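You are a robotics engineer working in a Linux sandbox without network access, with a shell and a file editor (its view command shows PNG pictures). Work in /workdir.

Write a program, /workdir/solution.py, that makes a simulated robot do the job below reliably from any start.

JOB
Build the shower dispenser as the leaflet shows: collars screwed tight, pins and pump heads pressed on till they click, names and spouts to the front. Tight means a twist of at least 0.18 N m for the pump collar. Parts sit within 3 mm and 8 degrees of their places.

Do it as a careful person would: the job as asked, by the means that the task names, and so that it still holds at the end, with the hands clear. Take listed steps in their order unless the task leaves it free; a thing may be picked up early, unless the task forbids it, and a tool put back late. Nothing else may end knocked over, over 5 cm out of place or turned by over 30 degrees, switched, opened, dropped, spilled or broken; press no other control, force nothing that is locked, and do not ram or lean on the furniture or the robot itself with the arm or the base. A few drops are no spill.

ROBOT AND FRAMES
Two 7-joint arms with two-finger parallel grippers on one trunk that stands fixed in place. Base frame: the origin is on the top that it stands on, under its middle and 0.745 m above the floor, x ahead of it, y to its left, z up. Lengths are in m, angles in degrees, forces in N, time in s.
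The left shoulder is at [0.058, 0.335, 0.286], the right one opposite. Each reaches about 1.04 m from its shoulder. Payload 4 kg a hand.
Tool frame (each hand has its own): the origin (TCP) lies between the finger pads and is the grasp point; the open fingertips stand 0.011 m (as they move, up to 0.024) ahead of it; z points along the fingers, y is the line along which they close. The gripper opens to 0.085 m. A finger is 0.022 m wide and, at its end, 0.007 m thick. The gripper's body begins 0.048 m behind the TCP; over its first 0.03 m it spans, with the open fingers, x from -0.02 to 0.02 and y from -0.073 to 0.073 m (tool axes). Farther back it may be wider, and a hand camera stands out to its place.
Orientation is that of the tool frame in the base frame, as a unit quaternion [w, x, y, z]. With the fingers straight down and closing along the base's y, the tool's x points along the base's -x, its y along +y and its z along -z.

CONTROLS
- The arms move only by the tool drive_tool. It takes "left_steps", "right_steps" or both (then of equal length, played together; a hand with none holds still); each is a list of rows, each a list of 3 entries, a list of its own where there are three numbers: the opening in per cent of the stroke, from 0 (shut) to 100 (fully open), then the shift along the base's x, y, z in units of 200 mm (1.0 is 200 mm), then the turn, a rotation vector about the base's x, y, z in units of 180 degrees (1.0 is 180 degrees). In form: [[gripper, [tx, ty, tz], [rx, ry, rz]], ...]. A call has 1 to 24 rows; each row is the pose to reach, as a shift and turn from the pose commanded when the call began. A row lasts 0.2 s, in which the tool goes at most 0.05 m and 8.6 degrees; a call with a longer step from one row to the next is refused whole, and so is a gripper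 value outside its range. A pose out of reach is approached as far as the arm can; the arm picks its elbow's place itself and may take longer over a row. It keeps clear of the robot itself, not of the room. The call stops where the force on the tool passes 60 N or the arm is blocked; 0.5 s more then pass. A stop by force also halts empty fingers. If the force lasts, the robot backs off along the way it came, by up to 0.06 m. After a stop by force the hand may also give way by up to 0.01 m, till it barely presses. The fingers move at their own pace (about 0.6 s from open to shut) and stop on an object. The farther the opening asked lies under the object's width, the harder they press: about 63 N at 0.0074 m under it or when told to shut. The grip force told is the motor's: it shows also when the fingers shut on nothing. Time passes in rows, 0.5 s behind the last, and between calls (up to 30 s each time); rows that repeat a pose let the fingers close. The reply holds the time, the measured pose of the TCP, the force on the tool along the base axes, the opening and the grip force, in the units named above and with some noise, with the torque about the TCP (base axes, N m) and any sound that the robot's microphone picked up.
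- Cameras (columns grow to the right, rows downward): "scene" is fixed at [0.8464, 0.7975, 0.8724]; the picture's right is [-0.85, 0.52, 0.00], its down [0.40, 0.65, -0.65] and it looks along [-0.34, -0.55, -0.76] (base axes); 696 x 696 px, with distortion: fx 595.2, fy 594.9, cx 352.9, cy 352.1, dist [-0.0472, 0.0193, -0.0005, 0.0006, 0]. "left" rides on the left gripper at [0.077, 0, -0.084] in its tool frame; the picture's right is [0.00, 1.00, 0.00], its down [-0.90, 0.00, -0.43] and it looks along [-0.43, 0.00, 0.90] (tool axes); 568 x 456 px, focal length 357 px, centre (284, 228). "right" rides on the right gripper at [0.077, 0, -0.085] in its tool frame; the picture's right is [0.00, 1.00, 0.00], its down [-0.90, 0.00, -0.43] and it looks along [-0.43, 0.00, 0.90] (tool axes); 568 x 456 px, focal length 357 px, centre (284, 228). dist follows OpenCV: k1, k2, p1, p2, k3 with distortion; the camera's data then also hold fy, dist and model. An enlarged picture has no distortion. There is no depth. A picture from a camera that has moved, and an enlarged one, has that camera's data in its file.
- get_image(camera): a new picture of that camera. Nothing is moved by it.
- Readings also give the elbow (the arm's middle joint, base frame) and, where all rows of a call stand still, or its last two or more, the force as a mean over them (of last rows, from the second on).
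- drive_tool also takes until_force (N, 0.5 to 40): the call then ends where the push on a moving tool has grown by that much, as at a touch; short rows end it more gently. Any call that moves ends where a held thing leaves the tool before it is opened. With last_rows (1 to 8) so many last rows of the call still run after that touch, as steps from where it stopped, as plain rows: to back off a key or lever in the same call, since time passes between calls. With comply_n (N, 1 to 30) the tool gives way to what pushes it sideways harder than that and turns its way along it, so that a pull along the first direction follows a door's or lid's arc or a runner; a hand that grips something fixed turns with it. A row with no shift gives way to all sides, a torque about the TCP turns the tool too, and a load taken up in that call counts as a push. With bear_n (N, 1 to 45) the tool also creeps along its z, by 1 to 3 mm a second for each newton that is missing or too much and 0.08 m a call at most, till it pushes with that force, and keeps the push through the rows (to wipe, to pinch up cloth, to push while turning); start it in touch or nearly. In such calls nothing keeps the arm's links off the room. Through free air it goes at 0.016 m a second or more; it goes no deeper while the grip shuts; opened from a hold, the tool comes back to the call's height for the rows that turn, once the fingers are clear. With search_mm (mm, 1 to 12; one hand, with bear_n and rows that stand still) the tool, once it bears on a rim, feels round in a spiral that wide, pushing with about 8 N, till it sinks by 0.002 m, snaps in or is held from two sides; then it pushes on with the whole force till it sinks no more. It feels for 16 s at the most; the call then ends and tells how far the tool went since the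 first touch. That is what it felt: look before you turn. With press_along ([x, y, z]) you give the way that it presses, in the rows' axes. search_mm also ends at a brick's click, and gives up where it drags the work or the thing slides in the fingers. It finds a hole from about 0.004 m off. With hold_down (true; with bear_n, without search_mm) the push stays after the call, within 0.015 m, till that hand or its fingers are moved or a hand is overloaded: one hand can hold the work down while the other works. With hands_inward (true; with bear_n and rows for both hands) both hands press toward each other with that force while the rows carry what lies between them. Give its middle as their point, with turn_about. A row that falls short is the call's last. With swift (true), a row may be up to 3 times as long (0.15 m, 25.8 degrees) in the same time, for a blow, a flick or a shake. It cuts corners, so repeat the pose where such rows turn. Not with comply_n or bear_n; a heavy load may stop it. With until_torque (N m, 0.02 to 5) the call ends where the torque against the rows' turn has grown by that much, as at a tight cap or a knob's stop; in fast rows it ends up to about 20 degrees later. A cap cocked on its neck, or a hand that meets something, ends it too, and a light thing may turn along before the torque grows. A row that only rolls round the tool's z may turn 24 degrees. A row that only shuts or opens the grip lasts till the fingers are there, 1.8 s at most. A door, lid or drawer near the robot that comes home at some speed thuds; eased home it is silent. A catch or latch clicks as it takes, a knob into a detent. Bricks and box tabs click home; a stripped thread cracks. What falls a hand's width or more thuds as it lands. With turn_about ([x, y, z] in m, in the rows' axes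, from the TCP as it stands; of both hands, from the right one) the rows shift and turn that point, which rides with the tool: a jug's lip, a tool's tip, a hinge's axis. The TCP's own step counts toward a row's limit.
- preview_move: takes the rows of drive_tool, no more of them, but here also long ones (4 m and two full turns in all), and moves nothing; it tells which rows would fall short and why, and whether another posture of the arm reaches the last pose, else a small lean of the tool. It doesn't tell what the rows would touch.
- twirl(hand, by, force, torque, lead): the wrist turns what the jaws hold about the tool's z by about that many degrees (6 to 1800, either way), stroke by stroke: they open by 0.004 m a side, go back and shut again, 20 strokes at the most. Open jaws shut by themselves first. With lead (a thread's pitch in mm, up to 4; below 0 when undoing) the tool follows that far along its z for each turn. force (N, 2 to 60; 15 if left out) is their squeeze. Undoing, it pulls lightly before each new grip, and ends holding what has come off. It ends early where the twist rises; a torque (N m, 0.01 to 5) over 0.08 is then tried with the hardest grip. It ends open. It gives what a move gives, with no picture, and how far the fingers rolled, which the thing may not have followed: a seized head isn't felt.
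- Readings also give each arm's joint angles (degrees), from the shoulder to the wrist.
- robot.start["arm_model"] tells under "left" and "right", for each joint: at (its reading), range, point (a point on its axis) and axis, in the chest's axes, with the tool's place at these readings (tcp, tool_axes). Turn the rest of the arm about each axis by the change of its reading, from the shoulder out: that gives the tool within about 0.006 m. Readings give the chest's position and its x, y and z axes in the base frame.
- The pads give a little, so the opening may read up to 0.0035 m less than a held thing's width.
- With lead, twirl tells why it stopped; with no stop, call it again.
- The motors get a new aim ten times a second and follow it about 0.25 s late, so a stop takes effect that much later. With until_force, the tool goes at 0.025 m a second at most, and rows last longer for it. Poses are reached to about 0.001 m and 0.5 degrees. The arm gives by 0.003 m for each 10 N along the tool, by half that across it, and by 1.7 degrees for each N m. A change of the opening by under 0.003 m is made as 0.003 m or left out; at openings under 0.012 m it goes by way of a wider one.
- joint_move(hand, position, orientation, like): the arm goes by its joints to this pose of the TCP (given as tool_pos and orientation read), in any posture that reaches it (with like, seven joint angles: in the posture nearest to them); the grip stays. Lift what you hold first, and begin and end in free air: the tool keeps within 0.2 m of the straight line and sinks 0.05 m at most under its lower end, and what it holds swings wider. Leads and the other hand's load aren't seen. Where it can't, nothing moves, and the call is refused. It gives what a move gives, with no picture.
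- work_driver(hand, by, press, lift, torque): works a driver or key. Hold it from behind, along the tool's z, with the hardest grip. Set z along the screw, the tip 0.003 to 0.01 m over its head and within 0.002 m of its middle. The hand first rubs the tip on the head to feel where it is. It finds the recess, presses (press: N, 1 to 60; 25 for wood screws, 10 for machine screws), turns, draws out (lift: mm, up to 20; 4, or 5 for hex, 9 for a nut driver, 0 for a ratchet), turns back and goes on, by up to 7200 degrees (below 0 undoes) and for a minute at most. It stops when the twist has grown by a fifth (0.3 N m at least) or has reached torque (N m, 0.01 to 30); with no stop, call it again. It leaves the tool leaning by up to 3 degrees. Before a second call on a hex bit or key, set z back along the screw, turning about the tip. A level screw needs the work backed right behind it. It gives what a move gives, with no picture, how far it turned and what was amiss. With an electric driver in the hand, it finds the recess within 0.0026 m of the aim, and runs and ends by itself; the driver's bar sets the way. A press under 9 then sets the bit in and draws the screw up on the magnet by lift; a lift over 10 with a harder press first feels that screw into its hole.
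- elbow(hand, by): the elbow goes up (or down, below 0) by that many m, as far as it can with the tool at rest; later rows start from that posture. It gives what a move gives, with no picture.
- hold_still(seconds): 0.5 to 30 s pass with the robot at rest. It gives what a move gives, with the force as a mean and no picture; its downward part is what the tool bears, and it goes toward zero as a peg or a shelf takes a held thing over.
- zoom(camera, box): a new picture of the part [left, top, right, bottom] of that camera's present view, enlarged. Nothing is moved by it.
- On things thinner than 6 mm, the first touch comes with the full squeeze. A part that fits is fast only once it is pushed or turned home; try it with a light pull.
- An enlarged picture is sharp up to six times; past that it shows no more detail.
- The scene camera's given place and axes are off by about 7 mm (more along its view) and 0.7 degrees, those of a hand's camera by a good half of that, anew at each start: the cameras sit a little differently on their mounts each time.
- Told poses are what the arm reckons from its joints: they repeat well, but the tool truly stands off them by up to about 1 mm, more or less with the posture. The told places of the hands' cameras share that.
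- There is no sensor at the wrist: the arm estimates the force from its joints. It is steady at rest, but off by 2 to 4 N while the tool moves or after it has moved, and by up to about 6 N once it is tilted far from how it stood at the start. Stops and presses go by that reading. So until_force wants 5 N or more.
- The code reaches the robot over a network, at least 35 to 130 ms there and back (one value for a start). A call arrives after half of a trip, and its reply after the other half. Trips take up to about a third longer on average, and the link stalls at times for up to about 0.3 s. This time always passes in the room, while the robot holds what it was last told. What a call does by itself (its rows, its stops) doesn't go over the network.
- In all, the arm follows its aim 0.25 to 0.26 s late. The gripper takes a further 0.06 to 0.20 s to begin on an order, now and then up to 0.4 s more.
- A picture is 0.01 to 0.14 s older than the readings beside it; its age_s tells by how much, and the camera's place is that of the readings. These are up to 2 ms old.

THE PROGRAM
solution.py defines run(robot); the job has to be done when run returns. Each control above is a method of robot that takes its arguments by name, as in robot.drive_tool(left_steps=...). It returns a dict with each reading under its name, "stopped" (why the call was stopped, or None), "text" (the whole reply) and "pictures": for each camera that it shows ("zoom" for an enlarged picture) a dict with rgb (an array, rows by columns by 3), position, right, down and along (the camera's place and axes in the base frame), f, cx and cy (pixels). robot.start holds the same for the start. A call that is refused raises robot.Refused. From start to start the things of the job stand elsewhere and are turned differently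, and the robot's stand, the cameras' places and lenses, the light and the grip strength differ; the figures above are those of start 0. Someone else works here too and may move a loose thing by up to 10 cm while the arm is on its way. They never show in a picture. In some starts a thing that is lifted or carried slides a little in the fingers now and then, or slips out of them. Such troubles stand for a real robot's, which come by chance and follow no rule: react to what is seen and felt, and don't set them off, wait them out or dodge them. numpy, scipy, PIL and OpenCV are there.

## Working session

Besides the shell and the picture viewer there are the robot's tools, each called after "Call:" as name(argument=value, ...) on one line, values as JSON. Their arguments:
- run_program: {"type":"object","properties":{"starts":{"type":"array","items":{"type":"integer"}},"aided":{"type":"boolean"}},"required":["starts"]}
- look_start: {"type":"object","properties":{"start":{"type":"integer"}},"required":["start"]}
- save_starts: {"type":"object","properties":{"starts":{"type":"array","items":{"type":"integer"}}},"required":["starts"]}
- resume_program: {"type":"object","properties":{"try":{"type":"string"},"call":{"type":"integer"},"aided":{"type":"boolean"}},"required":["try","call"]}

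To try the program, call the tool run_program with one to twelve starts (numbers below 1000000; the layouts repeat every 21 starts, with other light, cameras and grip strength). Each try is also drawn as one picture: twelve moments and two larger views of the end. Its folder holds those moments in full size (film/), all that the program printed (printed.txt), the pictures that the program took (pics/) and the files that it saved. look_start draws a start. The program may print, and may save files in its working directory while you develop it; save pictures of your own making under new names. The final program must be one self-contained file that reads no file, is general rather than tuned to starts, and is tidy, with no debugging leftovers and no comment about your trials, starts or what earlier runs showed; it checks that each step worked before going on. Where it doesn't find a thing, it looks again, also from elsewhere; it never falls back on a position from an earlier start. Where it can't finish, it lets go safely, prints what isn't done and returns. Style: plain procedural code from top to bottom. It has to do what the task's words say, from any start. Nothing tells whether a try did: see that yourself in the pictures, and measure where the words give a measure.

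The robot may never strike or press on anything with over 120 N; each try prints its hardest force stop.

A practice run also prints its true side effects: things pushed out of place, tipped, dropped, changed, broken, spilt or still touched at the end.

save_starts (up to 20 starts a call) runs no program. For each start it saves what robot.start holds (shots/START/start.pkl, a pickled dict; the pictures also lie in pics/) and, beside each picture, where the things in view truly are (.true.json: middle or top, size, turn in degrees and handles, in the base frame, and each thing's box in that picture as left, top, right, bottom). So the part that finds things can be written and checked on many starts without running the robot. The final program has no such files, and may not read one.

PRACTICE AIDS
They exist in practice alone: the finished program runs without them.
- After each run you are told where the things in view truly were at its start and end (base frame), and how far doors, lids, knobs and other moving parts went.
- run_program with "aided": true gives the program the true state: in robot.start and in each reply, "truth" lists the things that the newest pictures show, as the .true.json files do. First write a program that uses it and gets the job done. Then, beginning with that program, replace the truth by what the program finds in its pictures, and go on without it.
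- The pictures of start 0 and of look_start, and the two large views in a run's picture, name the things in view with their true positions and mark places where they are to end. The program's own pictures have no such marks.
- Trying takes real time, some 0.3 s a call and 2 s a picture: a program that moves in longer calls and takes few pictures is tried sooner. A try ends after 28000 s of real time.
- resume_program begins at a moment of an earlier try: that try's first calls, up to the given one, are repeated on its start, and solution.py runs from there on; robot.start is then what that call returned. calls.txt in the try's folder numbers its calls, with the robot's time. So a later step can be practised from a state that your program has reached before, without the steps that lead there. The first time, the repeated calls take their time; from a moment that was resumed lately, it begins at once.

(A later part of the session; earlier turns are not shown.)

View /workdir/m.png

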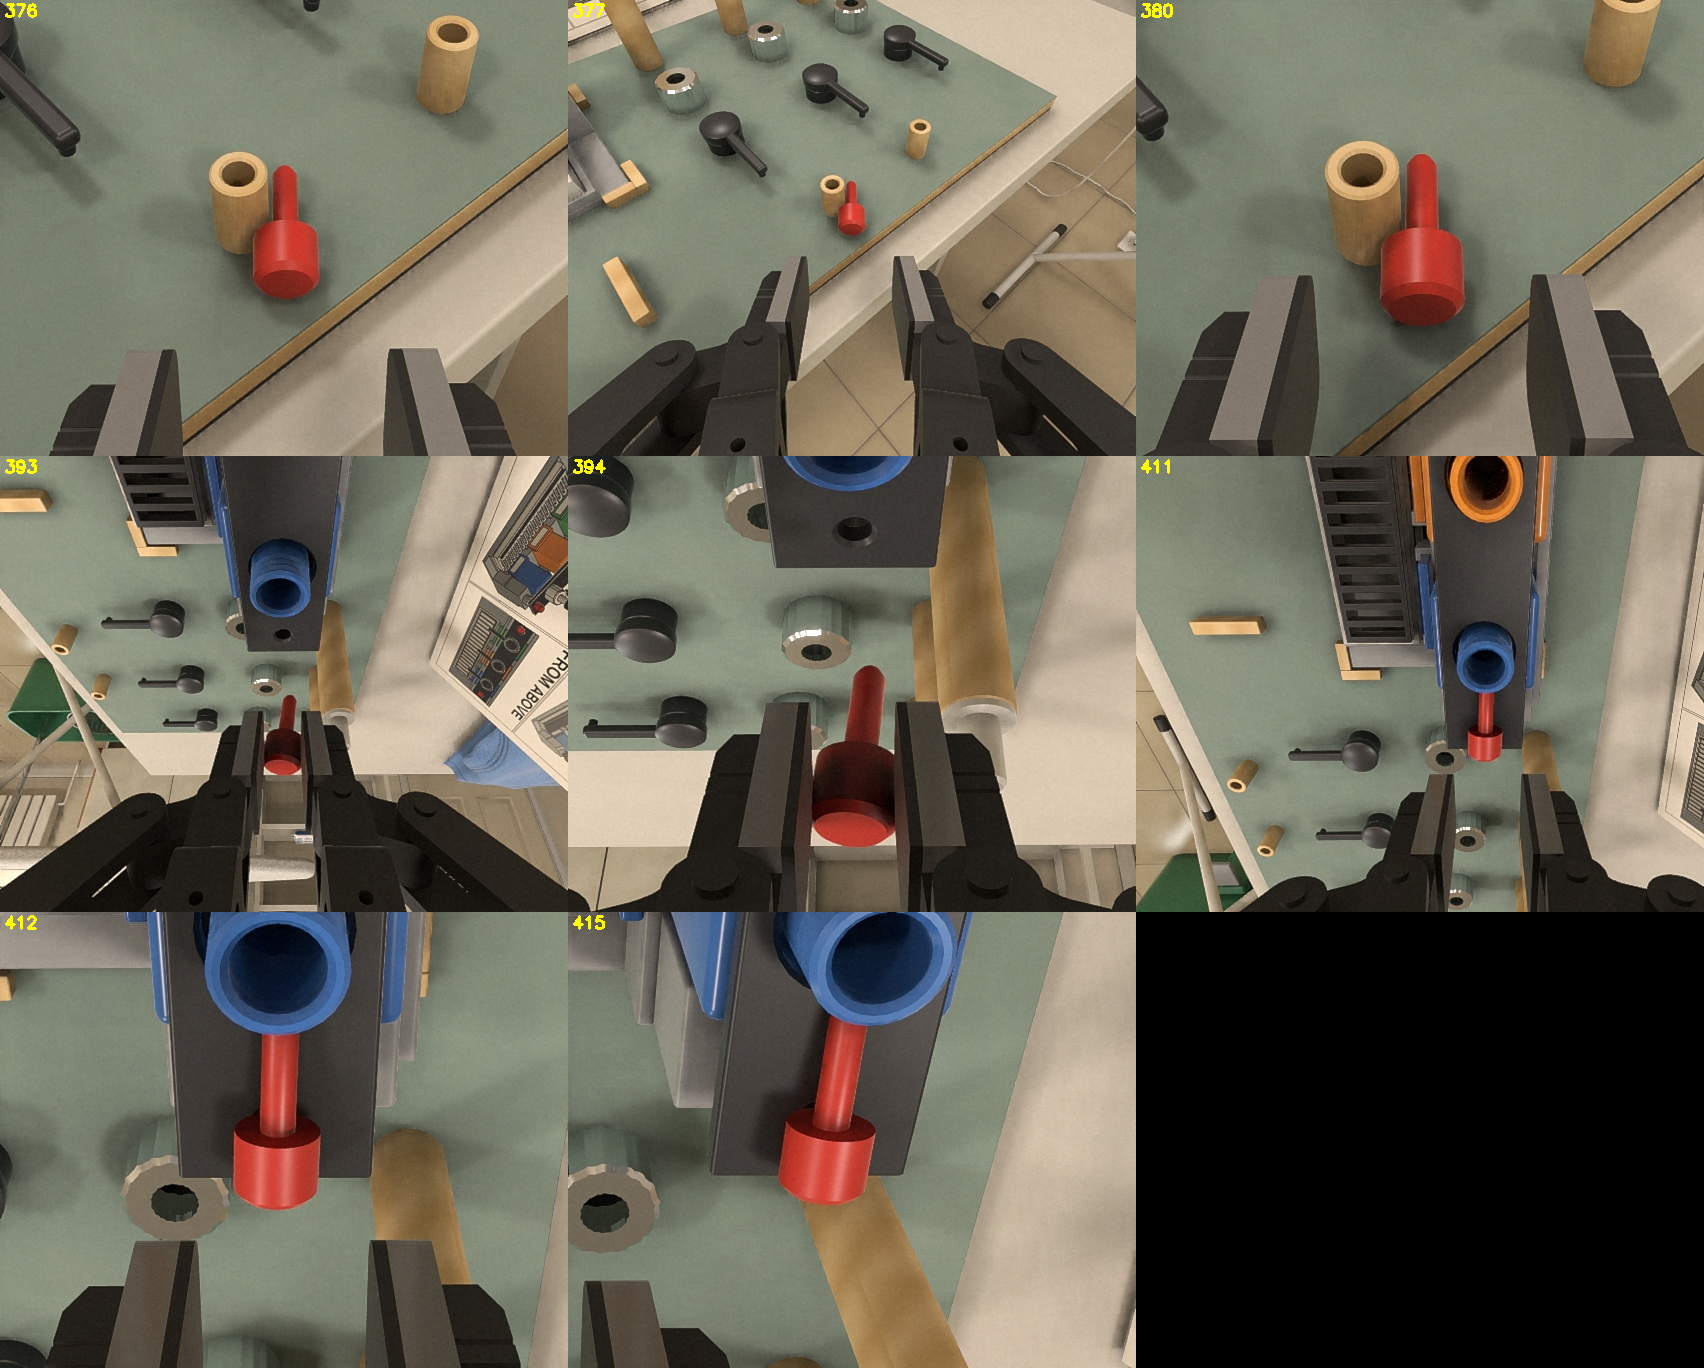

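```bash
cd /workdir; cat dev/x0.py; cat dev/dv.py; cat dev/build.py; cat dev/xs.py dev/x7.py dev/mkres.py; for r in $(ls runs | cut -d_ -f1 | sort -u | tail -14); do echo $r $(ls -d runs/${r}_* | wc -l) $(cat runs/${r}_*/printed.txt | grep -c measured); done
```

```text
import pickle as _pk,time as _tm,sys as _sys,traceback as _tb
import warnings;warnings.filterwarnings('ignore')
np.set_printoptions(precision=2,suppress=True,linewidth=170)
_LOG=open('log.txt','w');_TXT=open('texts.txt','w');_N=dict(calls=0,pic=0,depth=0)
def six(T): return np.r_[T[:3,3],Rotation.from_matrix(T[:3,:3]).as_euler('xyz',degrees=True)]
def log(*a): print('%4d %6.1f'%(_N['calls'],STATE['reply']['time_s']),' '*_N['depth'],*a,file=_LOG,flush=True)
def _s(v):
    if isinstance(v,dict) and 'by_holder' in v: return 'way%d'%([i for k in KINDS.values() for i,w in enumerate(k['rests']) if w is v]+[-1])[0]
    if isinstance(v,dict) and 'across' in v: return 'leg'
    if isinstance(v,dict): return v.get('name') or ('{'+','.join('%s:%s'%(k,_s(x)) for k,x in v.items() if k not in('body','holder','solids'))+'}' if 'P' not in v else 'body')
    if isinstance(v,np.ndarray) and v.shape==(4,4): return 'W'+str(six(inverse(WORK)@v).round(1))
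    if isinstance(v,np.ndarray) and v.size>12: return 'arr%s'%(v.shape,)
    if isinstance(v,list) and len(v)>5: return 'list'
    if isinstance(v,(tuple,list)): return '('+','.join(_s(x) for x in v[:6])+')'
    if isinstance(v,float): return '%.2f'%v
    return str(v)
def _trace(name):
    f=globals()[name]
    def g(*a,**k):
        t=_tm.process_time();_N['depth']+=1
        try: r=f(*a,**k)
        finally: _N['depth']-=1
        log(name,' '.join(_s(x) for x in a),'->',_s(r),'cpu%.1f'%(_tm.process_time()-t));return r
    globals()[name]=g
_command=command
def _track(old,new,name):
    h=STATE['busy'];Tn=tool(h);To=_N.get('tool',Tn);_N['tool']=Tn;w=width(h)
    for t in new:
        c=np.array(t['centre'])*1000;same=[o for o in old if o['name']==t['name']]
        if not same or any(np.linalg.norm(np.array(o['centre'])*1000-c)<1.8 and abs(o['tilt']-t['tilt'])<3 for o in same): continue
        gone=[o for o in same if not any(n['name']==t['name'] and np.linalg.norm(np.array(o['centre'])-n['centre'])<.0018 and abs(o['tilt']-n['tilt'])<3 for n in new)]
        if not gone: continue
        o=min(gone,key=lambda o:np.linalg.norm(np.array(o['centre'])*1000-c));b=np.array(o['centre'])*1000
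        rel=apply(inverse(Tn),c)-apply(inverse(To),b)
        if np.linalg.norm(rel)<2 and np.linalg.norm(Tn[:3,3]-c)<100: continue
        if name=='zoom' and np.linalg.norm(b-c)>110: continue
        log('MOVED',name,t['name'],apply(inverse(WORK),b).round(),'->',apply(inverse(WORK),c).round(),'tilt',o['tilt'],t['tilt'],'yaw',o['yaw'],t['yaw'],'in tool',rel.round(),'dist %.0f'%np.linalg.norm(Tn[:3,3]-c))
def command(name,**k):
    _N['calls']+=1
    try: r=_command(name,**k)
    except STATE['robot'].Refused as e: log('REFUSED',name,e);raise
    extra={a:b for a,b in r.items() if not a.startswith(('left_','right_','chest')) and a not in('text','pictures','time_s','truth') and b}
    h=STATE['busy']
    if name not in('zoom',): print(_N['calls'],name,{a:b for a,b in k.items() if 'steps' not in a},r['text'],file=_TXT,flush=True)
    extra={a:(b[:110] if isinstance(b,str) else b) for a,b in extra.items() if 'joints allow' not in a and 'so far' not in a and not a.startswith('stopped in')}
    if extra and name!='zoom': log('##',name,extra,r[h+'_ft_force'],r[h+'_gripper_width'],r[h+'_gripper_force'])
    if r.get('truth'): _track(_N.get('truth') or [],r['truth'],name);_N['truth']=r['truth']
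    return r
_snap=snap
def snap(*a):
    v=_snap(*a);_N['pic']+=1;v['id']=_N['pic']
    _pk.dump(dict(view={k:x for k,x in v.items() if k not in('soft','rgb','like')},jpg=cv2.imencode('.jpg',v['rgb'],[1,96,cv2.IMWRITE_JPEG_SAMPLING_FACTOR,cv2.IMWRITE_JPEG_SAMPLING_FACTOR_444])[1],call=_N['calls'],truth=_N.get('truth'),state=_state(),reply={k:x for k,x in STATE['reply'].items() if k!='pictures'}),open('v%03d.pkl'%v['id'],'wb'))
    log('snap',v['name'],'#%d'%v['id'],'f%.0f'%v['f']);return v
def _state():
    return dict(CASTS={k:list(c) for k,c in CASTS.items()},EYES=dict(EYES),FIXED=dict(FIXED),WORK=WORK.copy(),ARMS={h:dict(a) for h,a in ARMS.items()},busy=STATE['busy'],LENSES={n:dict(l,rgb=l['rgb'].shape,soft=None) for n,l in LENSES.items()},parts=[dict({k:x for k,x in p.items() if k not in KINDS[p['kind']] and k not in('rest','onto')},rest=None if p['rest'] is None else [i for i,w in enumerate(p['rests']) if w is p['rest']]) for p in PARTS])
_N['truth']=None
def _parts():
    for p in PARTS: log(p['name'],_s(p['pose']),[i for i,w in enumerate(p['rests']) if w is p['rest']],p['done'])

def restore(robot,blob):
    import base64,zlib
    s=_pk.loads(zlib.decompress(base64.b64decode(blob)))
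    CASTS.update(s.get('CASTS',{}));EYES.update(s['EYES']);FIXED.update(s['FIXED']);WORK[:]=s['WORK'];set_base(WORK.copy());ARMS.update(s['ARMS']);STATE.update(robot=robot,reply=robot.start,busy=s['busy'],steady=False,clicks=0,bumps=0,give_up=_tm.process_time()+900)
    LENSES.update({n:dict(l,rgb=np.zeros(l['rgb'],'u1')) for n,l in s['LENSES'].items()});_N['calls']=s['call']
    PARTS[:]=kit();PARTS.extend(new_part('tube','tube','wood') for _ in s['parts'][len(PARTS):])
    for p,q in zip(PARTS,s['parts']): p.update({k:x for k,x in q.items() if k!='place'},rest=None if q['rest'] is None else p['rests'][q['rest'][0]] if q['rest'] else p['anyhow'])
def P(name): return [p for p in PARTS if p['name'].startswith(name)][0]
def feel(h,tag=''):
    r=STATE['reply'];log('feel',tag,six(inverse(WORK)@tool(h))[:3],'aim',six(inverse(WORK)@ARMS[h]['aim'])[:3],r[h+'_ft_force'],r[h+'_moment'],r[h+'_gripper_width'],r[h+'_gripper_force'])
for _n in 'calibrate travel look_from find_workplace recognise recognise_anyhow seek survey inspect find take put look_in_hand choose_goal feel_round push_home press tighten come_upright make_room get_ready'.split(): _trace(_n)
_plan=plan
def plan(p,e=None):
    t=_tm.process_time();l=_plan(p,e)
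    log('plan',p['name'],l and (l['hand'],'%.1f'%l['cost'],l['opening'],_s(p['pose']@l['G']),_s(l['goal']['pose']@l['G']),'%.1f'%l['height'],bool(l['goal']['way'])),'cpu%.1f'%(_tm.process_time()-t));return l
_sb=sight_base
def sight_base(*a):
    W=WORK.copy();_sb(*a);log('base',six(inverse(W)@WORK).round(1))
_fp=fit_part
def fit_part(p):
    if p is PARTS[0]: log(six(WORK),six(EYES['left']),six(EYES['right']));_parts()
    log('=====',p['name']);r=_fp(p);log('done' if r else 'FAILED',p['name'],_s(p['pose']));return r
_TR=dict(bottle='refill bottle',plate='name plate',pump='dosing pump',bar='locking bar',trough='drip trough',grid='drip grid',collar='pump collar',head='pump head')
_seen=set()
def _truth():
    for t in _N.get('truth') or []:
        c=np.array(t['centre'])*1000;mine=[p for p in PARTS if _TR.get(p['kind'])==t['name']]
        d=[np.linalg.norm(apply(p['pose'] if p['pose'] is not None else tool(STATE['busy'])@p['grip'],(p['body']['lo']+p['body']['hi'])/2)-c) for p in mine if p['pose'] is not None or p['grip'] is not None]
        key=(t['name'],tuple((c/8).round()))
        if min(d,default=99)>8 and key not in _seen and _N.get('ready'): _seen.add(key);log('TRUTH unknown',t['name'],apply(inverse(WORK),c).round(),t['yaw'],t['tilt'],'off %.0f'%min(d,default=99))
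_snap2=snap
def snap(*a):
    v=_snap2(*a);_truth();return v
_gr=get_ready
def get_ready(r):
    x=_gr(r);_N['ready']=1;return x
_run=run
def run(robot):
    try: _run(robot)
    except Exception: log(_tb.format_exc());raise
    finally: log('END cpu',_tm.process_time())
    snap('scene',around(BASE,WORK,30))
import re,itertools,numpy as np,cv2,pickle,glob,sys,time
from scipy.spatial.transform import Rotation
from PIL import Image
np.set_printoptions(precision=2,suppress=True,linewidth=170)
for _f in sorted(glob.glob('/workdir/dev/p[1-9]*.py')): exec(compile(open(_f).read(),_f,'exec'))
def load(d,n,ks=None):
    D=pickle.load(open(f'{d}/{n}.pkl','rb'))
    return [dict(as_view(p,D['hand']),r=D['r']) for k,p in enumerate(D['pics']) if ks is None or k in ks]
def draw(view,items,others=(),s=1):
    im=cv2.resize(view['rgb'],None,fx=s,fy=s,interpolation=cv2.INTER_CUBIC)
    for body,T in items:
        X,px,n,o,i=edge_points(view,body,T,others)
        for p,oo in zip((px+.5)*s-.5,o): cv2.circle(im,tuple(int(round(a*16)) for a in p),8,(255,255,0) if oo else (255,0,255),-1,cv2.LINE_8,4)
    return im
def mont(ims,cols,out='/workdir/m.png',scale=1):
    h=max(i.shape[0] for i in ims);w=max(i.shape[1] for i in ims)
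    M=np.zeros((h*((len(ims)+cols-1)//cols),w*cols,3),'u1')
    for k,i in enumerate(ims): M[k//cols*h:k//cols*h+i.shape[0],k%cols*w:k%cols*w+i.shape[1]]=i
    if scale!=1: M=cv2.resize(M,None,fx=scale,fy=scale,interpolation=cv2.INTER_AREA)
    Image.fromarray(M).save(out)
def six(T): return np.r_[T[:3,3],Rotation.from_matrix(T[:3,:3]).as_euler('xyz',degrees=True)]
def joint(items,reaches,eye='left',fixeye=False):
    """items: list of dict(views, make(params)->shape, par{}, free[], T, spread)"""
    for reach in reaches:
        n=6+sum(6+len(it.get('free',[])) for it in items);H=np.zeros((n,n));g=np.zeros(n);k=6;st=[]
        H[:6,:6]=np.diag(np.array([10,10,10,.02,.02,.02])**-2.)*(1e12 if fixeye else 1)
        for it in items:
            free=it.get('free',[]);par=it.get('par',{});b=it['make'](**par);T=it['T'];m=6+len(free);db=[]
            for f in free:
                for e in (.002,-.002):
                    b2=it['make'](**dict(par,**{f:par[f]+e}))
                    if len(b2['P'])==len(b['P']):break
                else: b2=b
                db.append((b2,e))
            ws=[]
            for v in it['views']:
                X,way,e,w,idx=edge_rows(v,b,T,reach,it.get('others',()))
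                if not len(X):continue
                C=camera(v);wl=way@C[:3,:3]
                J=np.zeros((len(X),n));J[:,:6]=-np.c_[wl,np.cross(apply(inverse(C),X),wl)]
                J[:,k:k+6]=np.c_[way,np.cross(X-T[:3,3],way)]
                for j,(b2,eps) in enumerate(db):
                    out=unit(X-apply(T,b['P'][idx]))
                    J[:,k+6+j]=((((b2['P']-b['P'])[idx]@T[:3,:3].T)+out*(b2['radius']-b['radius'])[idx,None])*way).sum(1)/eps
                ww=w/(.35+.5*reach)**2;H+=J.T@(J*ww[:,None]);g+=J.T@(ww*e);ws.append(np.c_[w,e])
            sp=np.array(it.get('spread',[5]*6),float);sp[3:]=np.radians(sp[3:])
            H[k:k+m,k:k+m]+=np.diag(np.r_[np.maximum(sp,1e-6),np.full(len(free),1.)]**-2);k+=m
            ws=np.vstack(ws);st.append((round(np.minimum(ws[:,0]*2.5,1).mean(),2).item(),round(np.sqrt((ws[:,0]*ws[:,1]**2).sum()/ws[:,0].sum()),3).item()))
        x=np.linalg.solve(H,g);sd=np.sqrt(np.diag(np.linalg.inv(H)));EYES[eye]=EYES.get(eye,np.eye(4))@nudge(np.eye(4),x[:6]);k=6
        for it in items:
            it['T']=nudge(it['T'],x[k:k+6]);k+=6;it['sd']={}
            for f in it.get('free',[]): it['par'][f]+=x[k];it['sd'][f]=sd[k];k+=1
    print('eye',six(EYES[eye]),st)
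    for it in items: print('  ',it.get('name',''),six(it['T']),' '.join('%s=%.2f(%.2f)'%(f,it['par'][f],it['sd'][f]) for f in it.get('free',[])))
import warnings;warnings.filterwarnings('ignore')
def rundir(r): return '/workdir/runs/'+r if isinstance(r,str) and not r.startswith('/') else r
def getv(r,n,restore=True):
    D=pickle.load(open('%s/v%03d.pkl'%(rundir(r),n),'rb'));rgb=cv2.imdecode(D['jpg'],1)
    v=dict(D['view'],rgb=rgb,like={},soft=cv2.GaussianBlur(np.sqrt(rgb.astype(np.float32)+12)*20,(0,0),0.8))
    if 'cast' not in v:
        v['cast']=0
        if CASTS.get('run')!=r:
            CASTS.clear();CASTS['run']=r
            for k in range(9,nlast(r),5):
                E=pickle.load(open('%s/v%03d.pkl'%(rundir(r),k),'rb'));white_balance(dict(E['view'],rgb=cv2.imdecode(E['jpg'],1)))
        white_balance(v)
    if restore:
        s=D['state'];EYES.clear();EYES.update(s['EYES']);FIXED.clear();FIXED.update(s['FIXED']);WORK[:]=s['WORK'];ARMS.update(s['ARMS']);STATE.update(reply=D['reply'],busy=s['busy'])
        PARTS[:]=kit()
        PARTS.extend(new_part('tube','tube','wood') for _ in s['parts'][len(PARTS):])
        for p,q in zip(PARTS,s['parts']): p.update({k:x for k,x in q.items() if k not in('place',)},rest=None if q['rest'] is None else p['rests'][min(q['rest'][0],len(p['rests'])-1)] if q['rest'] else p['anyhow'])
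    return v
def nlast(r): return len(glob.glob(rundir(r)+'/v*.pkl'))
def W(T): return six(inverse(WORK)@T).round(1)
def P(name): return [p for p in PARTS if p['name'].startswith(name)][0]
def log(*a): print(*a)
def _s(T): return W(T) if isinstance(T,np.ndarray) else ('way%d'%([i for k in KINDS.values() for i,w in enumerate(k['rests']) if w is T]+[-1])[0] if T else None)
_getv=getv
def getv(r,n,restore=True):
    v=_getv(r,n,restore)
    if restore:
        if 'mat' in FIXED and r[:3]<'021': FIXED['mat']=MAT['solids'],levelled(WORK)
        D=pickle.load(open('%s/v%03d.pkl'%(rundir(r),n),'rb'))
        LENSES.update({k:dict(l,rgb=np.zeros(l['rgb'],'u1')) for k,l in D['state']['LENSES'].items()})
    return v
def due(part): return True
import ast
def setcall(r,n):
    b=re.search(r'\n%d \w+ \{.*?(?=\n\d+ [a-z_]+ \{)'%n,open(rundir(r)+'/texts.txt').read(),re.S)[0]
    STATE['reply']=dict(STATE['reply'],**{k:ast.literal_eval(x) for k,x in re.findall(r'\n((?:left|right)_[a-z_ ]+): (.*)',b)})
STATE.update(bumps=0,give_up=1e9)
"""build.py [extra files]: parts p0..p9 plus the given files -> solution.py (without extras the log lines are left out)"""
import sys,glob,re
fs=sorted(glob.glob('/workdir/dev/p[0-9]*.py'))+sys.argv[1:]
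s='\n\n\n'.join(open(f).read().strip('\n') for f in fs)+'\n'
if not sys.argv[1:]: s=re.sub(r'(?m)^ *log\(.*\n','',s)
open('/workdir/solution.py','w').write(s)
BLOB='eNrVXQlcTOv7b99R4SqhVKjslaTonEpCVFq00N60jGmbmWjfS10jxchaKGSJkKXr0hlRtpBwkyxRUopwKy3kf86cM81w05mZW+7vP5/76cw7533e9znfZ32f9z1unMj27DQB5iearkETNTW2tbOlI19FSAQfKt0F/vZbYGhAcPgsN68gMmFWQCiJ6u9BJnuE02kybmSCV1AghUoO9aLSt9FposyedJp4oDfaZRvdQiCZbiroSd9It6FrWAhaCCfT/SRoot7U8GACQiLko09PS0XvCtMEF9ItLS2Xf4M/zD8WAlS6Z5qpQvup2jsZrrshAezT1NJdtlMrDqLDt/3E/aSQWfxkOOcYg1DZr5bPu7ann6r9jw+zglW24VGdMrF87pjNpgo0GnG9CZdKxHxGhgK9n6pS+q3VyiwqHpWnydrimr3subzKm9VJdDyqFbPHS5G3sedaU9m3c8R6PKqTj9zbduaw5/JL3rfkz+14VE/NPvU67GAjvyDkzzPj0/Go7q/sO3N9J5vKOD/j8fIEPKqEqg1y/rvYHBYJWb6yzMCjumVgU93OQWUePW5taCYe1bmri59c2crGsFbzHHCCgkPVlJ0gGZayif1cWBtnriemJx7tYnPYtNE77vfTiTxiyGoPThVxIXjt6BUHeMSw8u+ucwuEIthUU/Qnnd6AN1f79XGGix5lsqlsp+R3tOzBo9pUVaO7jI18k5yWEWUbLhrvzoFz1DgsReRNboMUrqXsu1g/V4jDlmcmj/aqwaPqeSrs2uewn02l2mnZ+j5jeHS+Ue+WXj6Hj8LavFkKw5oyXSzJGcChsivRD9Ph4DDgXJBw4Ra8uch3d98/mMHmEGvjUCXZR5ff55Dyxy2qE9bH41HN9bdYWcbhbTZGTRCeTMOzyh1aLWHbf2dTYW2cuRbMmnvKgI1805TjYmfn4VLZLjorcnw722/U1ysczQ/Fo8r1SKo6y4HGPWXLjmoar2jI5SuVReNqVErc86sUdiRqkrxUuNEuDc8DUGq0Lr+IZT8X1saZC4uNPMbKp09LNc9w2PKDImm1XlwqzHZ5s+U5Dy1FjklGAP1UKi1Oi+/iRb2mBZvOXNXdyBH10DaeZ+tbYiXN4bGxNg5ViP6kuEgO+8LawxKXzwrO7evgyAG03bRiZuwYnufaL27sv5dDygd3tXv/jhuXdavHj17Kkek9Kkob3YD7XFjk6Z8Li0w4Ot92ReiKcwSvHP4YibA2DpXQenrDk90cOq951fUZnpSbrKgv9z5l5xvtl0KbMzqy8ag2XVhy+spmNpUgOjdvyFc6XG/RbiDz+FyVGzZmGb6KxKMKuBjrvJoDQ5ObjbZftvLobZo27m6Km5iMRxVsueD9aA7fKxn74fTN+GHxNizvwpu3ab9WQYuczZFHYW0cKixH49FSflhJsdo4VNhaoX+uTVnHtV+l8ZrpbX8T9l4eL+pF9Airf7jBkX21uxPtO7Lw5npff0pFkSPHdoJeyNvg5jbXFu4saeB4LnGNjuK+FDyqox8uvIhme+ymZcXFxYtT8awy6Oppny2pbCqszVusbAraa113ApfDrsqy7Dy2Ru3fUgotnETCo3r4QKfpXBZ7rmrDVBlVvKjXdPlC/fQ5aTyufJtEQ05aNnOggbXxVm3Nj6JMOaLezZQ/a9Jx0fDrfFbRxYHGi7rjwhMC8KisUu6t2MCRH9qazJhyAFejQr73Nu76X8YuK/PCy8yxDIjHjOgHL1pJ2ex2Nh635uBgI0laz6FRIdCpvjGJw5OZXx11Y50Ix3oZa+PMVSvlTHTm8PPfbMLu3cPVQ0l9aO3tRDaGxE3q8rV4HrspDY0h/boxrUF/9zQij3UAgasZNhs65uBIuWlbjLP2gY081hx+jERcrm74WzvwV4GJTx7/5C6H7x3XGz7m4ZbhiSk/RFguveiPdQBsdTocWSWfmcOPUuYupmB1UB4zh1k/zMVdHrXOp6ZXKpNX5H+sikx0FQY7N+NRmd2uGBPEkaVMF9eW2rB1eKT8YxWLKyk3xRuuvf+N7QEYwQ/zEv62xvMAmI73z+VwpGf26kwe7YvVxotE/gRZbXYkaqfLlTfsx8ujImQnxqy/f4DX/JCvWiUrY+2nwlYgw+FtWL14pPrBz3OHYfuet6+6azk8AOZVcVajsWkmOseiOSqcc9eVl+FhmLI0T2fXxSP99Y2muZvDPM3wonniLbcU2dbLAG/ZF58YYhbf/1xBfbH+L3F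zm6z0Me1uORy5qOChHVW4mV5gVHmGMlsPK62KvlwQWT88MeWHuo3Y6JfHdqQWALzpfPGk5JZVxSXAcOw78JlvhPwZVJ/D9hsCEav7EiRm4+5/rb3ybS+Hx8aiBQ4VZk887qfwVQdgZXb9VGlcUY2KqdCMcGdT9UoXeF7Ey1LAWPe1LmEOHJV20dxcXbyaw/78gml3Cwk8Rj0BmR2Q+kfZfluuzLs2Obg+Cs/bYKu0fg49/jI7ehmPw8rIC6BEWThbo7A2jrywfVce92GxHR7ednwqt3kdKnON5tCNBR9O1dJ4pGK1eczZuPNRP9SjWG0cqosPSG/ebh1w/UWgiVK8CIEEZLd+kEih3bXRSSW3X09YkR4nvnhrVzxryWPXz4uO5054gCe7lOzf9MXHFvZT9SQpMBbvOYZD5a7x5oLKfp9+KlYbZy5pQF6m6AD7uWQa3OMP5+PMJdPdq2kWncPmUOZw/oWgPDwq51ylg892sKmqqHM3lBXiUInlbSJvSD/I5nC5bKL9+QK8uUamzNyQvp1NtXnea22fE3hzTa0QOVzEIS/sDATOXC1jz3uEZrKpIjQpn4r24VHlXpp3/10GGw3N7EfJ1vvxqOTiP9R27GTPhe1KDk6l0DlyaZV0MhsNbJ8bZ/cnasTo+CMhbKqTCmvnleFK2ZXMuJaYxeYQq8HhcPhpJGR/LZVNZRIw0X0rrxhyh4bM6yeb5hnsAXjbg5DJtp96JXYbj1QKcRNj91rReESDTwyP3enb9zmNV3n9Sgz5ouITQ77kJeOSYpt+czfAW/0hZfXf/uJ39rORzxRyyBmL59lkcr7Z+d7N4fG5xGo3lv2ucYg9V8d1ecc/D+HN1WSxex6RzvY2gS2fxj46OCx6yKff+IV6yJ9GKfi9nG6ewuGj3lnoJJjvGR7k+dJDGUd1A4vI7bwi/2VE3teT+9gc2pOn3F+Hy+HWZw8kkjii+d13f26C8GKKzAQXyzcibKqIQqjh4aJcPOS7cjtPPElgz3Wp6lOpLC6HR7vONPdwxGX9aRkxt3LwqJIKHmyI4oiwIctHEOTx6g8yYZJ3qDFb2VRypvt2N+DtNcvU1q8YKcDho7AaHG85wHBmDnxiyN9z/e/LS/SJNSlgF6+Z3q+UcuaZYJ36Xf9SXj2z3N/UZ+fyaMtcZsv8Ic8XGu4Kb7++2ODH9jYbhV37zPGoFIr3UdKom3n0UYM9F7zGJPv7+lEHX2P+uIJj7eQNPm+c0drZmSrLOE4m+/kqzcbbdRLoAW2mF6rzeJapUi1S8FloWD9VxOOmjtmNeD5/f2FLSd0lH45aBFrtwqm/YbvT/XOt29zUWIg3V6XSmSydRo5TSU+vpM/6sge3MnP71girSA4q9HwYDofG5cKWzRz7R2+lAvd04VG5n6JGO3d7sKWMnX3HwfDFvnM38wP65+ppTm+d2oEX2X/cGe+JtUiZXpLL65m66MaIiAl4Xq7yQl5xNDGKTbXa9elyryweK4Tcnd/jT17gltczYgpX83gyubIt5KtWRQibCtsbxqHCTrbytnfPcJfbP4tsAwy0i0EIpYmYOZkx3y/xE/7nGCIWIinMUeLMljYXPP/WBuT+JrPg4O/rga70fWZ3xeyg/bVvFehJQgyfU9ZVh9LWQ8uyMnNewP2upj2/2Bq2DGBkGJ72cxkDyk26G3dcwQ4IUVJp9gGXQbSCPyq+wv0ERgkIXp83ChQY9POBWXEiThEVEBiMyaNNrxRvwYNe671q3Fy4HDhItzomPzMaCC6sag5vVASzPQi1eq3LocvLPhj0wf1Cm+PILVHWgEBYTu+rvB7Aq1VWet6MaEjGIPfYmu3W0IbPYy7dRJg0n67aNXkSd0xuEh6cyWuaNZJX4EFP5lSVHFWNBYpLBU6cO+gI1JUezK67rAbOJ20rCZsUC1XGJqtegvuRviw1ty4gQHG0uhTTIzKgWN8TidouR6haxXrPLDoBcH9+Z1knwuRZC61dz3/jislQmuiSZY5mi9H3ijw9KMxKJfN9I3JQaKA3PY0mRAqi/1yp7lQgn4UMHeTz9xoGa3hkcJqQnz8eKckexEhBH+bnN5BJKubjTyIRqHRz1oA0Ya9QKsyOKMHbl0Chp4bCTBKLYT1II/4xoDawpmEOTzFG4WA4MDinITIGJWWSxNmzSDFEp6Kk12HSfu6IN5ic3IT/cs8Zip0JiF5X88xZnR2LFI+zVB45Q0nns0TDM2cCht9LtREcWszY+sYzZ/NZpODuXfCnZtlQcfbD8HxwhkoRtEeNyH0Vt5yl4nDGfNBdaihnlDXfD8/ghhTVM9pqdAid1UONGWpopnxjBg+BKgY4tJjJMZhXRWeUs0Z77jGTwzTfAQ+zVB45Q4eTRjmrcWKwnBQXnGGkKGdTHb9/qCHzGgx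MjUE+pMmyzWGyAEyNQT4sADMecDgtAAaAXwuIMwWHyQIwNQb5sADMeMBhsgBMjUE+LAAzHnBYLMAQHb7bnhd/hnJijGFlj/mzBUOlZ6hIwP7h+eWMYjfUnLEwQ6dZwA9nKEd6w4UZa3i+OdMZLsyYw8qYgHxwhj4cy2sMOWas4fnlTNEMHCbMMM74lqaMCWM4MVM0Y/AvzWHVswo9fqSJmTU4rLapA/LvNYZLzzBPy7cFdNuDwxkDKHYg/9FpeDAzxTJH1++qCFxlQRoYiSN2VRkWzgQcQX45A13B4eAMXAXyi1l/PWN4MGNxxgdmLM6GHrOBq1UaDC44G6xaNQhnhMEqgNmWgrFfvrUBdq5li1pGWkPCF1r2t5g7ASFFFZMOGMeA2ccz328VtgZSGI3lvXA/y6bU3MgLa4HLBX2bSlWI4HK7dbUTrJwgx0XGilNOr4XOnNNf2gP3+zLNdvp7Sw2uKoApdJpwgAeyecSbSdih4AWH8QIiKlYiiJF+rxk/B9FjMBA3Txb3/QQ/9MPWiMkdsQHQgeA8u7bKysvN3jJLlt2LAbHfgXSsn0SjjbRFRMOil6I3VKUUiOBz55bSqccrF6XN1csTSmi4zAJHCvlXjr5N4xZEcRLBwwepWPIK5AwUQAYRA3IM10AKSGCVSQzQOjL4b4BUT73xMCmzBfhsmT1WQPEitKM8S9Xm0QvotMXBCRuaqeAyp/jYt7vOA7/vyoF/bwPM7x+D+x2Dbvg9kj31hAxu8eqCAXsBPDnULPbHq8OL1GKdmyLOtwA5Rk5td5ymX+YOyFCaiIOVjQX9f91uaCLGNiux/RKkXi4E29A/eRZH5aV/MHiRVHX9fIbm2i2lHUf0QOSisRa7ytiCkWNOmr/sUWHYIC8dnLYDQ+DueTfcmapAEyV7BPoSBhrdQghFJBiVP4GBXbElsRtWHHIDB7wPmyLqXj0Hvg+6YLHL5R/3UQQ8wvwpA7IljLJ15CcAQuTIEol9LTXQR1DRdpTJu/4tqWCV6NEjaH8Bb2NvZlz/fBWwsaUrpG18Bygd/AuaZdwIOY4saT2f0AiMKTY5En21FFBLVA3/bVojIJ1WXtZ3qRF4onFa12YiA2o8fGhUY0sjVNI6sd3RrhE4VbTmWY3eeIAmX62sdVQH8r066dErvfHQxhEar799a4NQmIOD/AOpgz4P6vxXonDsp4LaSLvIC2QmVjUr0KDwnopen4egv2u6o1enDWhiJxiDJXj+aL9J4ehVKhlkuhzz9ej4MvFomjUnCf39RQRKR0hE+5cnou2XEWh/70SQGd7GRGPioQYFkQa1I0fVhkvI4ycS9kxSm28AVRkuUH54RAdiTdd82dQsV88Aaj/lUgX3A/54XhDVbDAeYk23XOlkS+xRHUCJoP2mVns8dAmDk8mGLpU7O5Kg+AWFkrwJZDpO2YYDdxa+zAFgzxvoS/WjDELv/EXNT3NlBHjwY3vMisMU8MjVMUICjhSUXpRCCKQQBjFeltay2Ob2inIXGoyezhiAO5ZeLT11UeQtAtxhjXVi7pvUIDPC6RXHBOcAs33rKhw3qQEyxuI9yP32/dMkTKTulEwXMI8vgO8bhSsFylyqKPF63NuGCIg5o7CHf8CgYnedaeBvouAIjEzJinwY2waJn1G9sGlzOaBO0vywNSUBnJB6mbIOnu24i52Neeli4DHdudDKIRVIULIdv+qBP2jzt+/r1XNSoU0JKofObS6HJlepWILwOET1q+e05ddwJ3bxoGBCoH+gL90cxGJVKHNbFwmeu8UHin0scTCVYbQJ5uMMQaZvvWqBLWscQNiTRowJnM+ozkNurAKZ73HFeaFh9cDAQ/+njpR45CdM4bhRYKbNqRWuda+gSVfdHzf/1dzvRk+Cv09TeloNzd655cCEoPvQ46QDZZGerZDhV9U3BqRKYNzjCUYfAlqBxPayoIY1jyHVOQ8oj0+2QJ93TpQ/BD0GIvQn9hwiPwTeLM/qHiH5BHi+8klVsOE7YPvTQ91v9oZAjqevd1fpOQPVdyc8NfUMBnpNm9JaMfUjFuI8zA+2zGD5ULQ2b4VeG6gMlo0zfZymJyrevBB03yMtGvOtJNCX2XEd+ntyEuoDqeGgLtLfi4z+7pKA+tDZsei8H6joGsAK87EzsN+7sHmnhqGSOS8++B6+05PRS77CppJccjGVclsTyOveGxin7wyhzMWCQcAiJ+1cLWB2l/OsNhght67D9QqewZgrCWXsa3OmTJnnDLh1b7sZCP9+fSUTSdSD0gK5O2hwWRy35M2BN6fvJF4blFT1U3RZkUUEeHej2XYC7DZ9bEaZimNuk3h7UCP9iU+E8NrMoasG5qrfXRKkbTsRdxgo2K6opaEOuenpfrGePRFS1kiXWKKhDsSqkbqR+4+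KU/Lm5fSV+M7vrBSG7yt0Fcy8m9tXkpAf8oXlLok1OCJuqU6jHql/BOzQszHplHsPyalrMP6+qLFoYcycYz2iPuAu7Pe3aD9Iqvq5+a3GzMvqs0WvdVokMSStPkXo1GcsSvqtPlzs2oZFrCd1uYgGWa5EXAczaQ6qYWoD58ieoZRwup8wTWyFmaUtem6H9aoZ8yhHoEcAgU6cLCEggOQBJO9BAwLB/15G55RXQM4jlS83drwBkq+ob/oYU40KZ2cGqFhKPK225i1g75fQ9NSoDkrSVDVpnFkJME3nqQfjlVGYMuH6E6OcmC3n5Tc+hQLc9NynHWqFmPfls7gLCII+cCjY5I0e9hCDn4RKHigoC6EKJstUY7H1WCoVioZyYbKvJ31lsRD8n4XwRjpNhBLkQ6Vb0iQ8SUFe6whkCrw6o4mQ/NchKBG9B5S8ACsWoGdYRLw8KFS6hUAo65QlEqDUYFyJxsgfdYnBtefc/EluF0bZQYZQtXfH61ag7Rz5HCOqFkAzwgjQuNd81VtYFZsMvmoGb/ADCi1b1yqMI0HMx5ILZdSMrtUZ/SEEiq5cHL4XpttgFhnZ/LoVYnq9LO5SLOJ0CUR71lujC8IZA7LMwhV99TkEW6KTUFvXgUlW3hBcqc+ElTgPbloS9eC/LnSivgQStHHAJBrBvZCRQPiKgIn+G8b9WDpwg6XJqqj0kM1rIMPSLjK5rhWwBNuu126rxXzHetBERKQaWRY+a9E0v/dmDUDJO12XIqgHMFXFMxHcX1QR7LZoISQYIx+A0JU2n9gdWtcKMT1kZPj/VyxhzQz2IFMp2MktJqA0aW+yf7AKlRwU6usHq/w6/0BvOk2M1RbzCiIFhZLpNNENfv5UAnwNJnl4EQZ1Et97avYHLQlbgj+iJcDVh9VPgctFd3AQZXA2I4t37TsKK0GMolTomRsUSDLytb9xeCww3zq9d7lIPKgRd6HUOp8CkBQ+lDyC+y3YE2PSJxoCmJ18/JwuRwQdFCLi1dNjoSvyHXOmvQiGHvb4dRfC/Y6MKbTPltTmjk0xvyDmisaSJuILywG+SpKCKFS3QILHYMscplM4EY+mOkV+2Fwa2HLOB3FEaTQR7yDYyafSxHw8/EkEb8SjSQT4U6ge6wiBTPdGJsD9LEP7VUGSqQowH950YggzIKDfKch3UU9Y8OvoxFAc2xte6atyZ3tROEwek/77JiIr2emedzfHh0EtYORa0uQISHVkQS9dKB4sfjTC+/jpMECsqD49D+5XKzxBbX9kNDCy2CDbuckflB5581zX3+GArE5I6rG8aKjVLL8vB+5X/lFx/EdBXe6YTGQadBLzb7IEbkkZVkmmfzpM+k7cRJoEUrbbLIEcQkhHvUMGetmKDM0Wr6wvmUAIVEECvgpsxbA1o1IWxRqomJmd+BczuvNphCNmK8bgYtYYGjH7rCNfM4TFomWyXcqlKxJYldPsn7UkFegSqFPWkY8DdzY6StonREEK5V6TVsD9FjdULHlTnAJole8PrTHyBGNdYufbT0qFPBOgedn1KVCeqgK9pa8NaL8yc9ezLwu4FzPmcLmv9apgAOnwsluDmpg4RjKVwTKZQWu9aaH8cTYV5JszHXCIOcOGB/nAjLVvNEyYfc8ZT5h9zxnXmA26j3TCb94VJIlszPm0MKQ6BJrqIqW6aIcNlJjy8bd14Umg1vM6F+3qECDDpWAUsk6foDT1kL7rdMgtvsPm8DJ3Rk54jorQHhvgomfuHutiLaCk98Ru5Fg8bURuacFnbrdAuPJ5zLx2bByWEnny6fPkgpgl8X84PeIJ5A/T44mhXYbb5eFFtiFyec8/bnuaCkskzCMkwv5EPKCsHrlDKCccmErUiU2DXd6LNKX2pmfx0FjZ9/LlsCubucD01bld6YCD8+OcnYpEUE3c5OvtseFQwSQxtRfn0qHwc2XPW+F+XWaZF63a9Ll3ecQ/cTgtkD42G0nCtzyILji1wBV6cKUqNuQUAAmXRRyyDEsClwETGu8vcAWKu6wCkH5zBC22KB2VBd4KNjY1BxmD7S55XutPAsDoSWNbOxtkIVGlaQxkrZ5t5p9sLaAxlLqIbrfFofF3CZFPXRzlSQodVBNFkA7DHnrBX6KHJ+sfdyM7ZcLTxlnErLIHEio+ZUF/rQVs7RaueCEbB6qSc66Via2Gyj4QJ0Z8bQOmjLhY/s1tFyD7LECZ0hQMAj1Gvy9cuRaqv3lr5273XZBk0e3SMLhfGGmOjO7rodRDna9mavdhTj/L/C6a4BgJLTq4RDM1Ww8YEdm5YiHsE1fT9LxLHSMB4SAiVAn3e13z8QFYvwRS0BjXtNfbnKF75VSmlpUe1ONe107uXALcipN3QfQwfEpu0smeIfWJTAnD4DGDSm8wn3oog+aBnkF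UKomVA4qxWogiEk8if/hVw8HVi9sMUGFo1PDZsv0vumBhjCnZe7/vmxUEKkgoq9/xAtz8kor0wBjwdL5ixfNqK6D36etGRF1LR72K/kvPHdAbWxF5y94TDJndUjDrvhf00OjMnddz3aEgNdFrHXC/uIvPxzZStYcl0V8cg5aao/gNeiOwoMcpYeIiSczNEAUlh126Q7OIx5XuEsMSN8tnGdA7t50Vr/raoHyFi/6LFVYAr13VrnksigHPLHPJqIeDl+7L4142cL95FtulNlNlofoow2uZs4lgg0Pd26xpYwAqsGNvzsgVQP3rvQuY5d4YLXoaacili27txKAbEgv4DSPSzDDyE9kqD79s8QLIEMlWs8hSE3l9dHGI/iHth+uh2Gd/HNwjYAMU33s9SReW7YFZCioNleuBmo073v+FHN34y7lJ1dUXUN0rYJD8Phg85HBmoY6pDWSfoGuqu8oXejjynA7y0mOqR9y7mzvnDrVsmZtIpjGoa27h1zVLI9Vn/0BfFU8PMuaZhZlfmcLNkvivDRdcPTTCPR5lmKIw/T1w7+QT1ezJJtA8+YL0DIdH0J0VotEdXxPAaybR8l5V/kBm7tvAElho7i+fn1l7NhrIaCZ2nPvsD0718/pm6/AIePmtVz9vWhxUrLzU9bnWe0CrprdIeysPhsvzwlwXO4SFvXsnoM79ISysLMSwZXB1mo3XhTmLM1uQb87sQS45G3SRuSO3phN5UbswWXXrsW120MoA93dvy0yhmhlNxse+JILdDx5Qdu+0A15X7V2NxNy+QNluVyF3wGKX0eR7ekQwuy77vPVpU6CxQFW3Q9gdWpMvl40cztLcHagU0TpvKBMqpic+kIAOWen/M6tN+95qB/kXuBLTPQ/fSgE/SzUuKx/hBBpOZASvKtBljufBNHYXOke91cefTKGqBPsHsmyd+ZW5FhAmE7zpw2zsToPnYP3nfv+lsZvcyd+PFAmm/7lh8rh0a8Bv7JTICroxtK6aNrPiRhKYItgWEJlhDSnf/XAZ0ZuCdrsJWgGrIMt8fYFdRdFg5upI8+ubjAF1mea7QUGrADV/6URkPMnPBGFijDEvxs7ti2Mo6XjG99f53FvUePD76787uXr55I33xXAeszHMdlXI6K3/QHDxEuEJO0ZvhZzWCYoj/X5E8K2kl8/OThCY4v7t8Vw6fwh+Z1GWPzcOTMstBDzYii5FQf4fo95sTScy+jOWK8OfsTiBv0TP/25QWHPk4iIgRm6Bog+hElqn79W9+/17YM8YKcnx65PBlGtdW+ySlAHLHanae+DfTRPe9xAIlcAFizlyX4rDQOlNL68hhxFY0+bV33Ncd8UI0Gs9KygVp8NfxsKFpAQ5JKUQHBoQrBLko0L1I6gMsE4UQe5j6Qj1v1wlMvOsB2uGRnKU6+Z3kUgU6/pIuWKEM3Tj1CN520Qn4MjUJalXxkeBh799eegywhkouyfniHioyVdEugqy5YCFufXW5hJh4N1P3meuJjpB2gUlRrGfZSGNLy8oSD8VxvZXrjFrhsNDoYXlqQzWFT125sjguhg/FWRdh8JDnW2LJ32An9h0V6rpsZekfyC4Y8MYd+pLElDd49P5aQAElUo/yJonOUG2UqurF8zkD8F/46EUOfV+oOVzd7/Dov6XWfiQqn1LrM4CJLEqfqj89Tas9lnke69qbByA2upZ2ua/RYF7ln5bpCPrDBT4BM9EhHGpuJOWZmUANcu36SVqRINucnPstawdIHmtWS8SQw2A8ObLZ5F+kfOuvznCi9oTxaQG57RcqPkOM6VUtPh9nsjcf3AquXCcwZ0RcwH77eml3wbgFKJZ3vC3cYCWC1jeKLHnj9N/o17jONXrn+v3X6pcP1+/D6lyLRH50owo174nH8wR5WrcKFyZr2kLjGo9TZkpFwUuEGsdWyDvDDRXvbFEyvvHs3UCipZZQ5NXzHi0Uz0ezBZbP1VEzRZqPKv9NHaVNTBia8xGRGStHspzfIdUuUZ7RLsgm10ae25dzZQNAX7kNHlkb63TqBCo+7VAeesAnJrsNQ/vNbCF7Luhmwbz+OP03yjXeK8gEsmDPEjUFkN7YEsLMS8/clAAgf7fVniHKusa+0VuGYL2jG21E5DYnZGxePn9UXOAQxba++YUxIIl96Q12+DYfVeDaIf0W7xCQ9oweDI0KiR3e/HSKLC3sN3MVGYONOlMl9/K6MnA9mblFsSFtO6xLtDldjeEj6yLU4JK30twoPhjLcVyEauk/usq0FCJTvioyUpEJHKBADPtMvVWOfw4dzog6B36wWB0HEi5ElH9HBbdzHwnB6RfWluATGDeWChf0mxpBGx452//VRWYMx2Kuv4lsfWPsQC5dOEnRHR7XUaoGfwi0Sl+L7p/+vZfKjirX7P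SOdp9j5kH306zV0IEZ947zfW3MmHo3T15iRSVOPC18MTQKlhwuUqbbJB+WUJNezL3qQPl45rJWZJhoG647YHYPGFAdP+F3q0H1KE6ge4uRHCqR5cazBPkU3A/T3gFw1r+mGYXA+5LNxYxn0PkssozkLQV/Age3oMtj5D7v65ai+Ni49yHRtxpD8iHkVB+9pBJqVWhO3BRHBoZGfXSaHucSVR7Rzy4BlwaBv8O9f3pcgjpp7XbcLTybTiJN71+JE8+DDxQ6D47ufRlyVfhXMnum7JAnc7LPkTcDVFtBWq/yk45JTeQg93Ub6f/fZl9qASn0pXxKhsG2lvsaxL5XiIQfszSTl/oY0nEFEaTOCy4P05ZNcG/Qw3xI2uQfhmU8LE1lzWgzsaErm1zo0Fw77YPjNnvjV4cgITvl2oAK+1dOplb252PCyW6pv0SwY3jFNw/3esvFRuOex0qsbn3Eec8/NoGTC/y2Z+RuQNwszjVstEIBC4oOhseaI8Hey/oKmdm7oDy3ZeTkX6Ji5W9+xbXG91uPR+aqxkP+hv4Q/mGIJST+Ofmkzs7SrZPFipBxPa3XvCJuJ5fIzYpQkAwNVyFGurZ7xvR7+hJlw1BQVh52xIXDv17Y5nRZmxmliISbc4rpNcvrpEF5HYH35x2Mwm0rKdueQxHm4sqPtbMZWra/Rvg+WmQkt5j59v24WDWkt3TO8pkoc0ZmWUFf0wDSIpKTC0e95FWdf3bEMCR+lM4CMhbISQSfWW3UOis/wOQJcTy'
def run(robot):
    restore(robot,BLOB);_N['ready']=1
    p=P('locking bar');p['done']=fit_part(p);log('result',p['done'])
    for h in HANDS: park(h)
    snap('scene',around(BASE,WORK,30))
    print(p['done'])
"""mkres.py run view -> dev/xs.py with the state at the hold_still before that view; prints the call to resume at"""
exec(open('/workdir/dev/dv.py').read())
import base64,zlib,json
r,k=sys.argv[1],int(sys.argv[2]);D=pickle.load(open('%s/v%03d.pkl'%(rundir(r),k),'rb'));s=D['state']
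if 'LENSES' not in s:
    s['LENSES']={}
    for n in('scene','left','right'):
        p=json.load(open('%s/pics/000_%s.json'%(rundir(r),n)));p['rgb']=np.array(Image.open('%s/pics/000_%s.png'%(rundir(r),n)))[...,:3]
        l=as_view(p,n);s['LENSES'][n]=dict(l,rgb=l['rgb'].shape,soft=None)
calls=[l.split() for l in open(rundir(r)+'/calls.txt')];calls={int(c[0]):c[3] for c in calls if c[0].isdigit()}
c=D['call']
while calls[c]=='zoom': c-=1
s['call']=c;print('resume at',r,c,calls[c])
open('/workdir/dev/xs.py','w').write('BLOB=%r\n'%base64.b64encode(zlib.compress(pickle.dumps(s),9)).decode())
023 12 0
024 11 0
025 1 0
026 11 0
027 8 0
028 1 0
029 1 0
030 12 0
031 1 0
032 11 0
033 1 0
034 1 0
035 1 0
036 12 0
```

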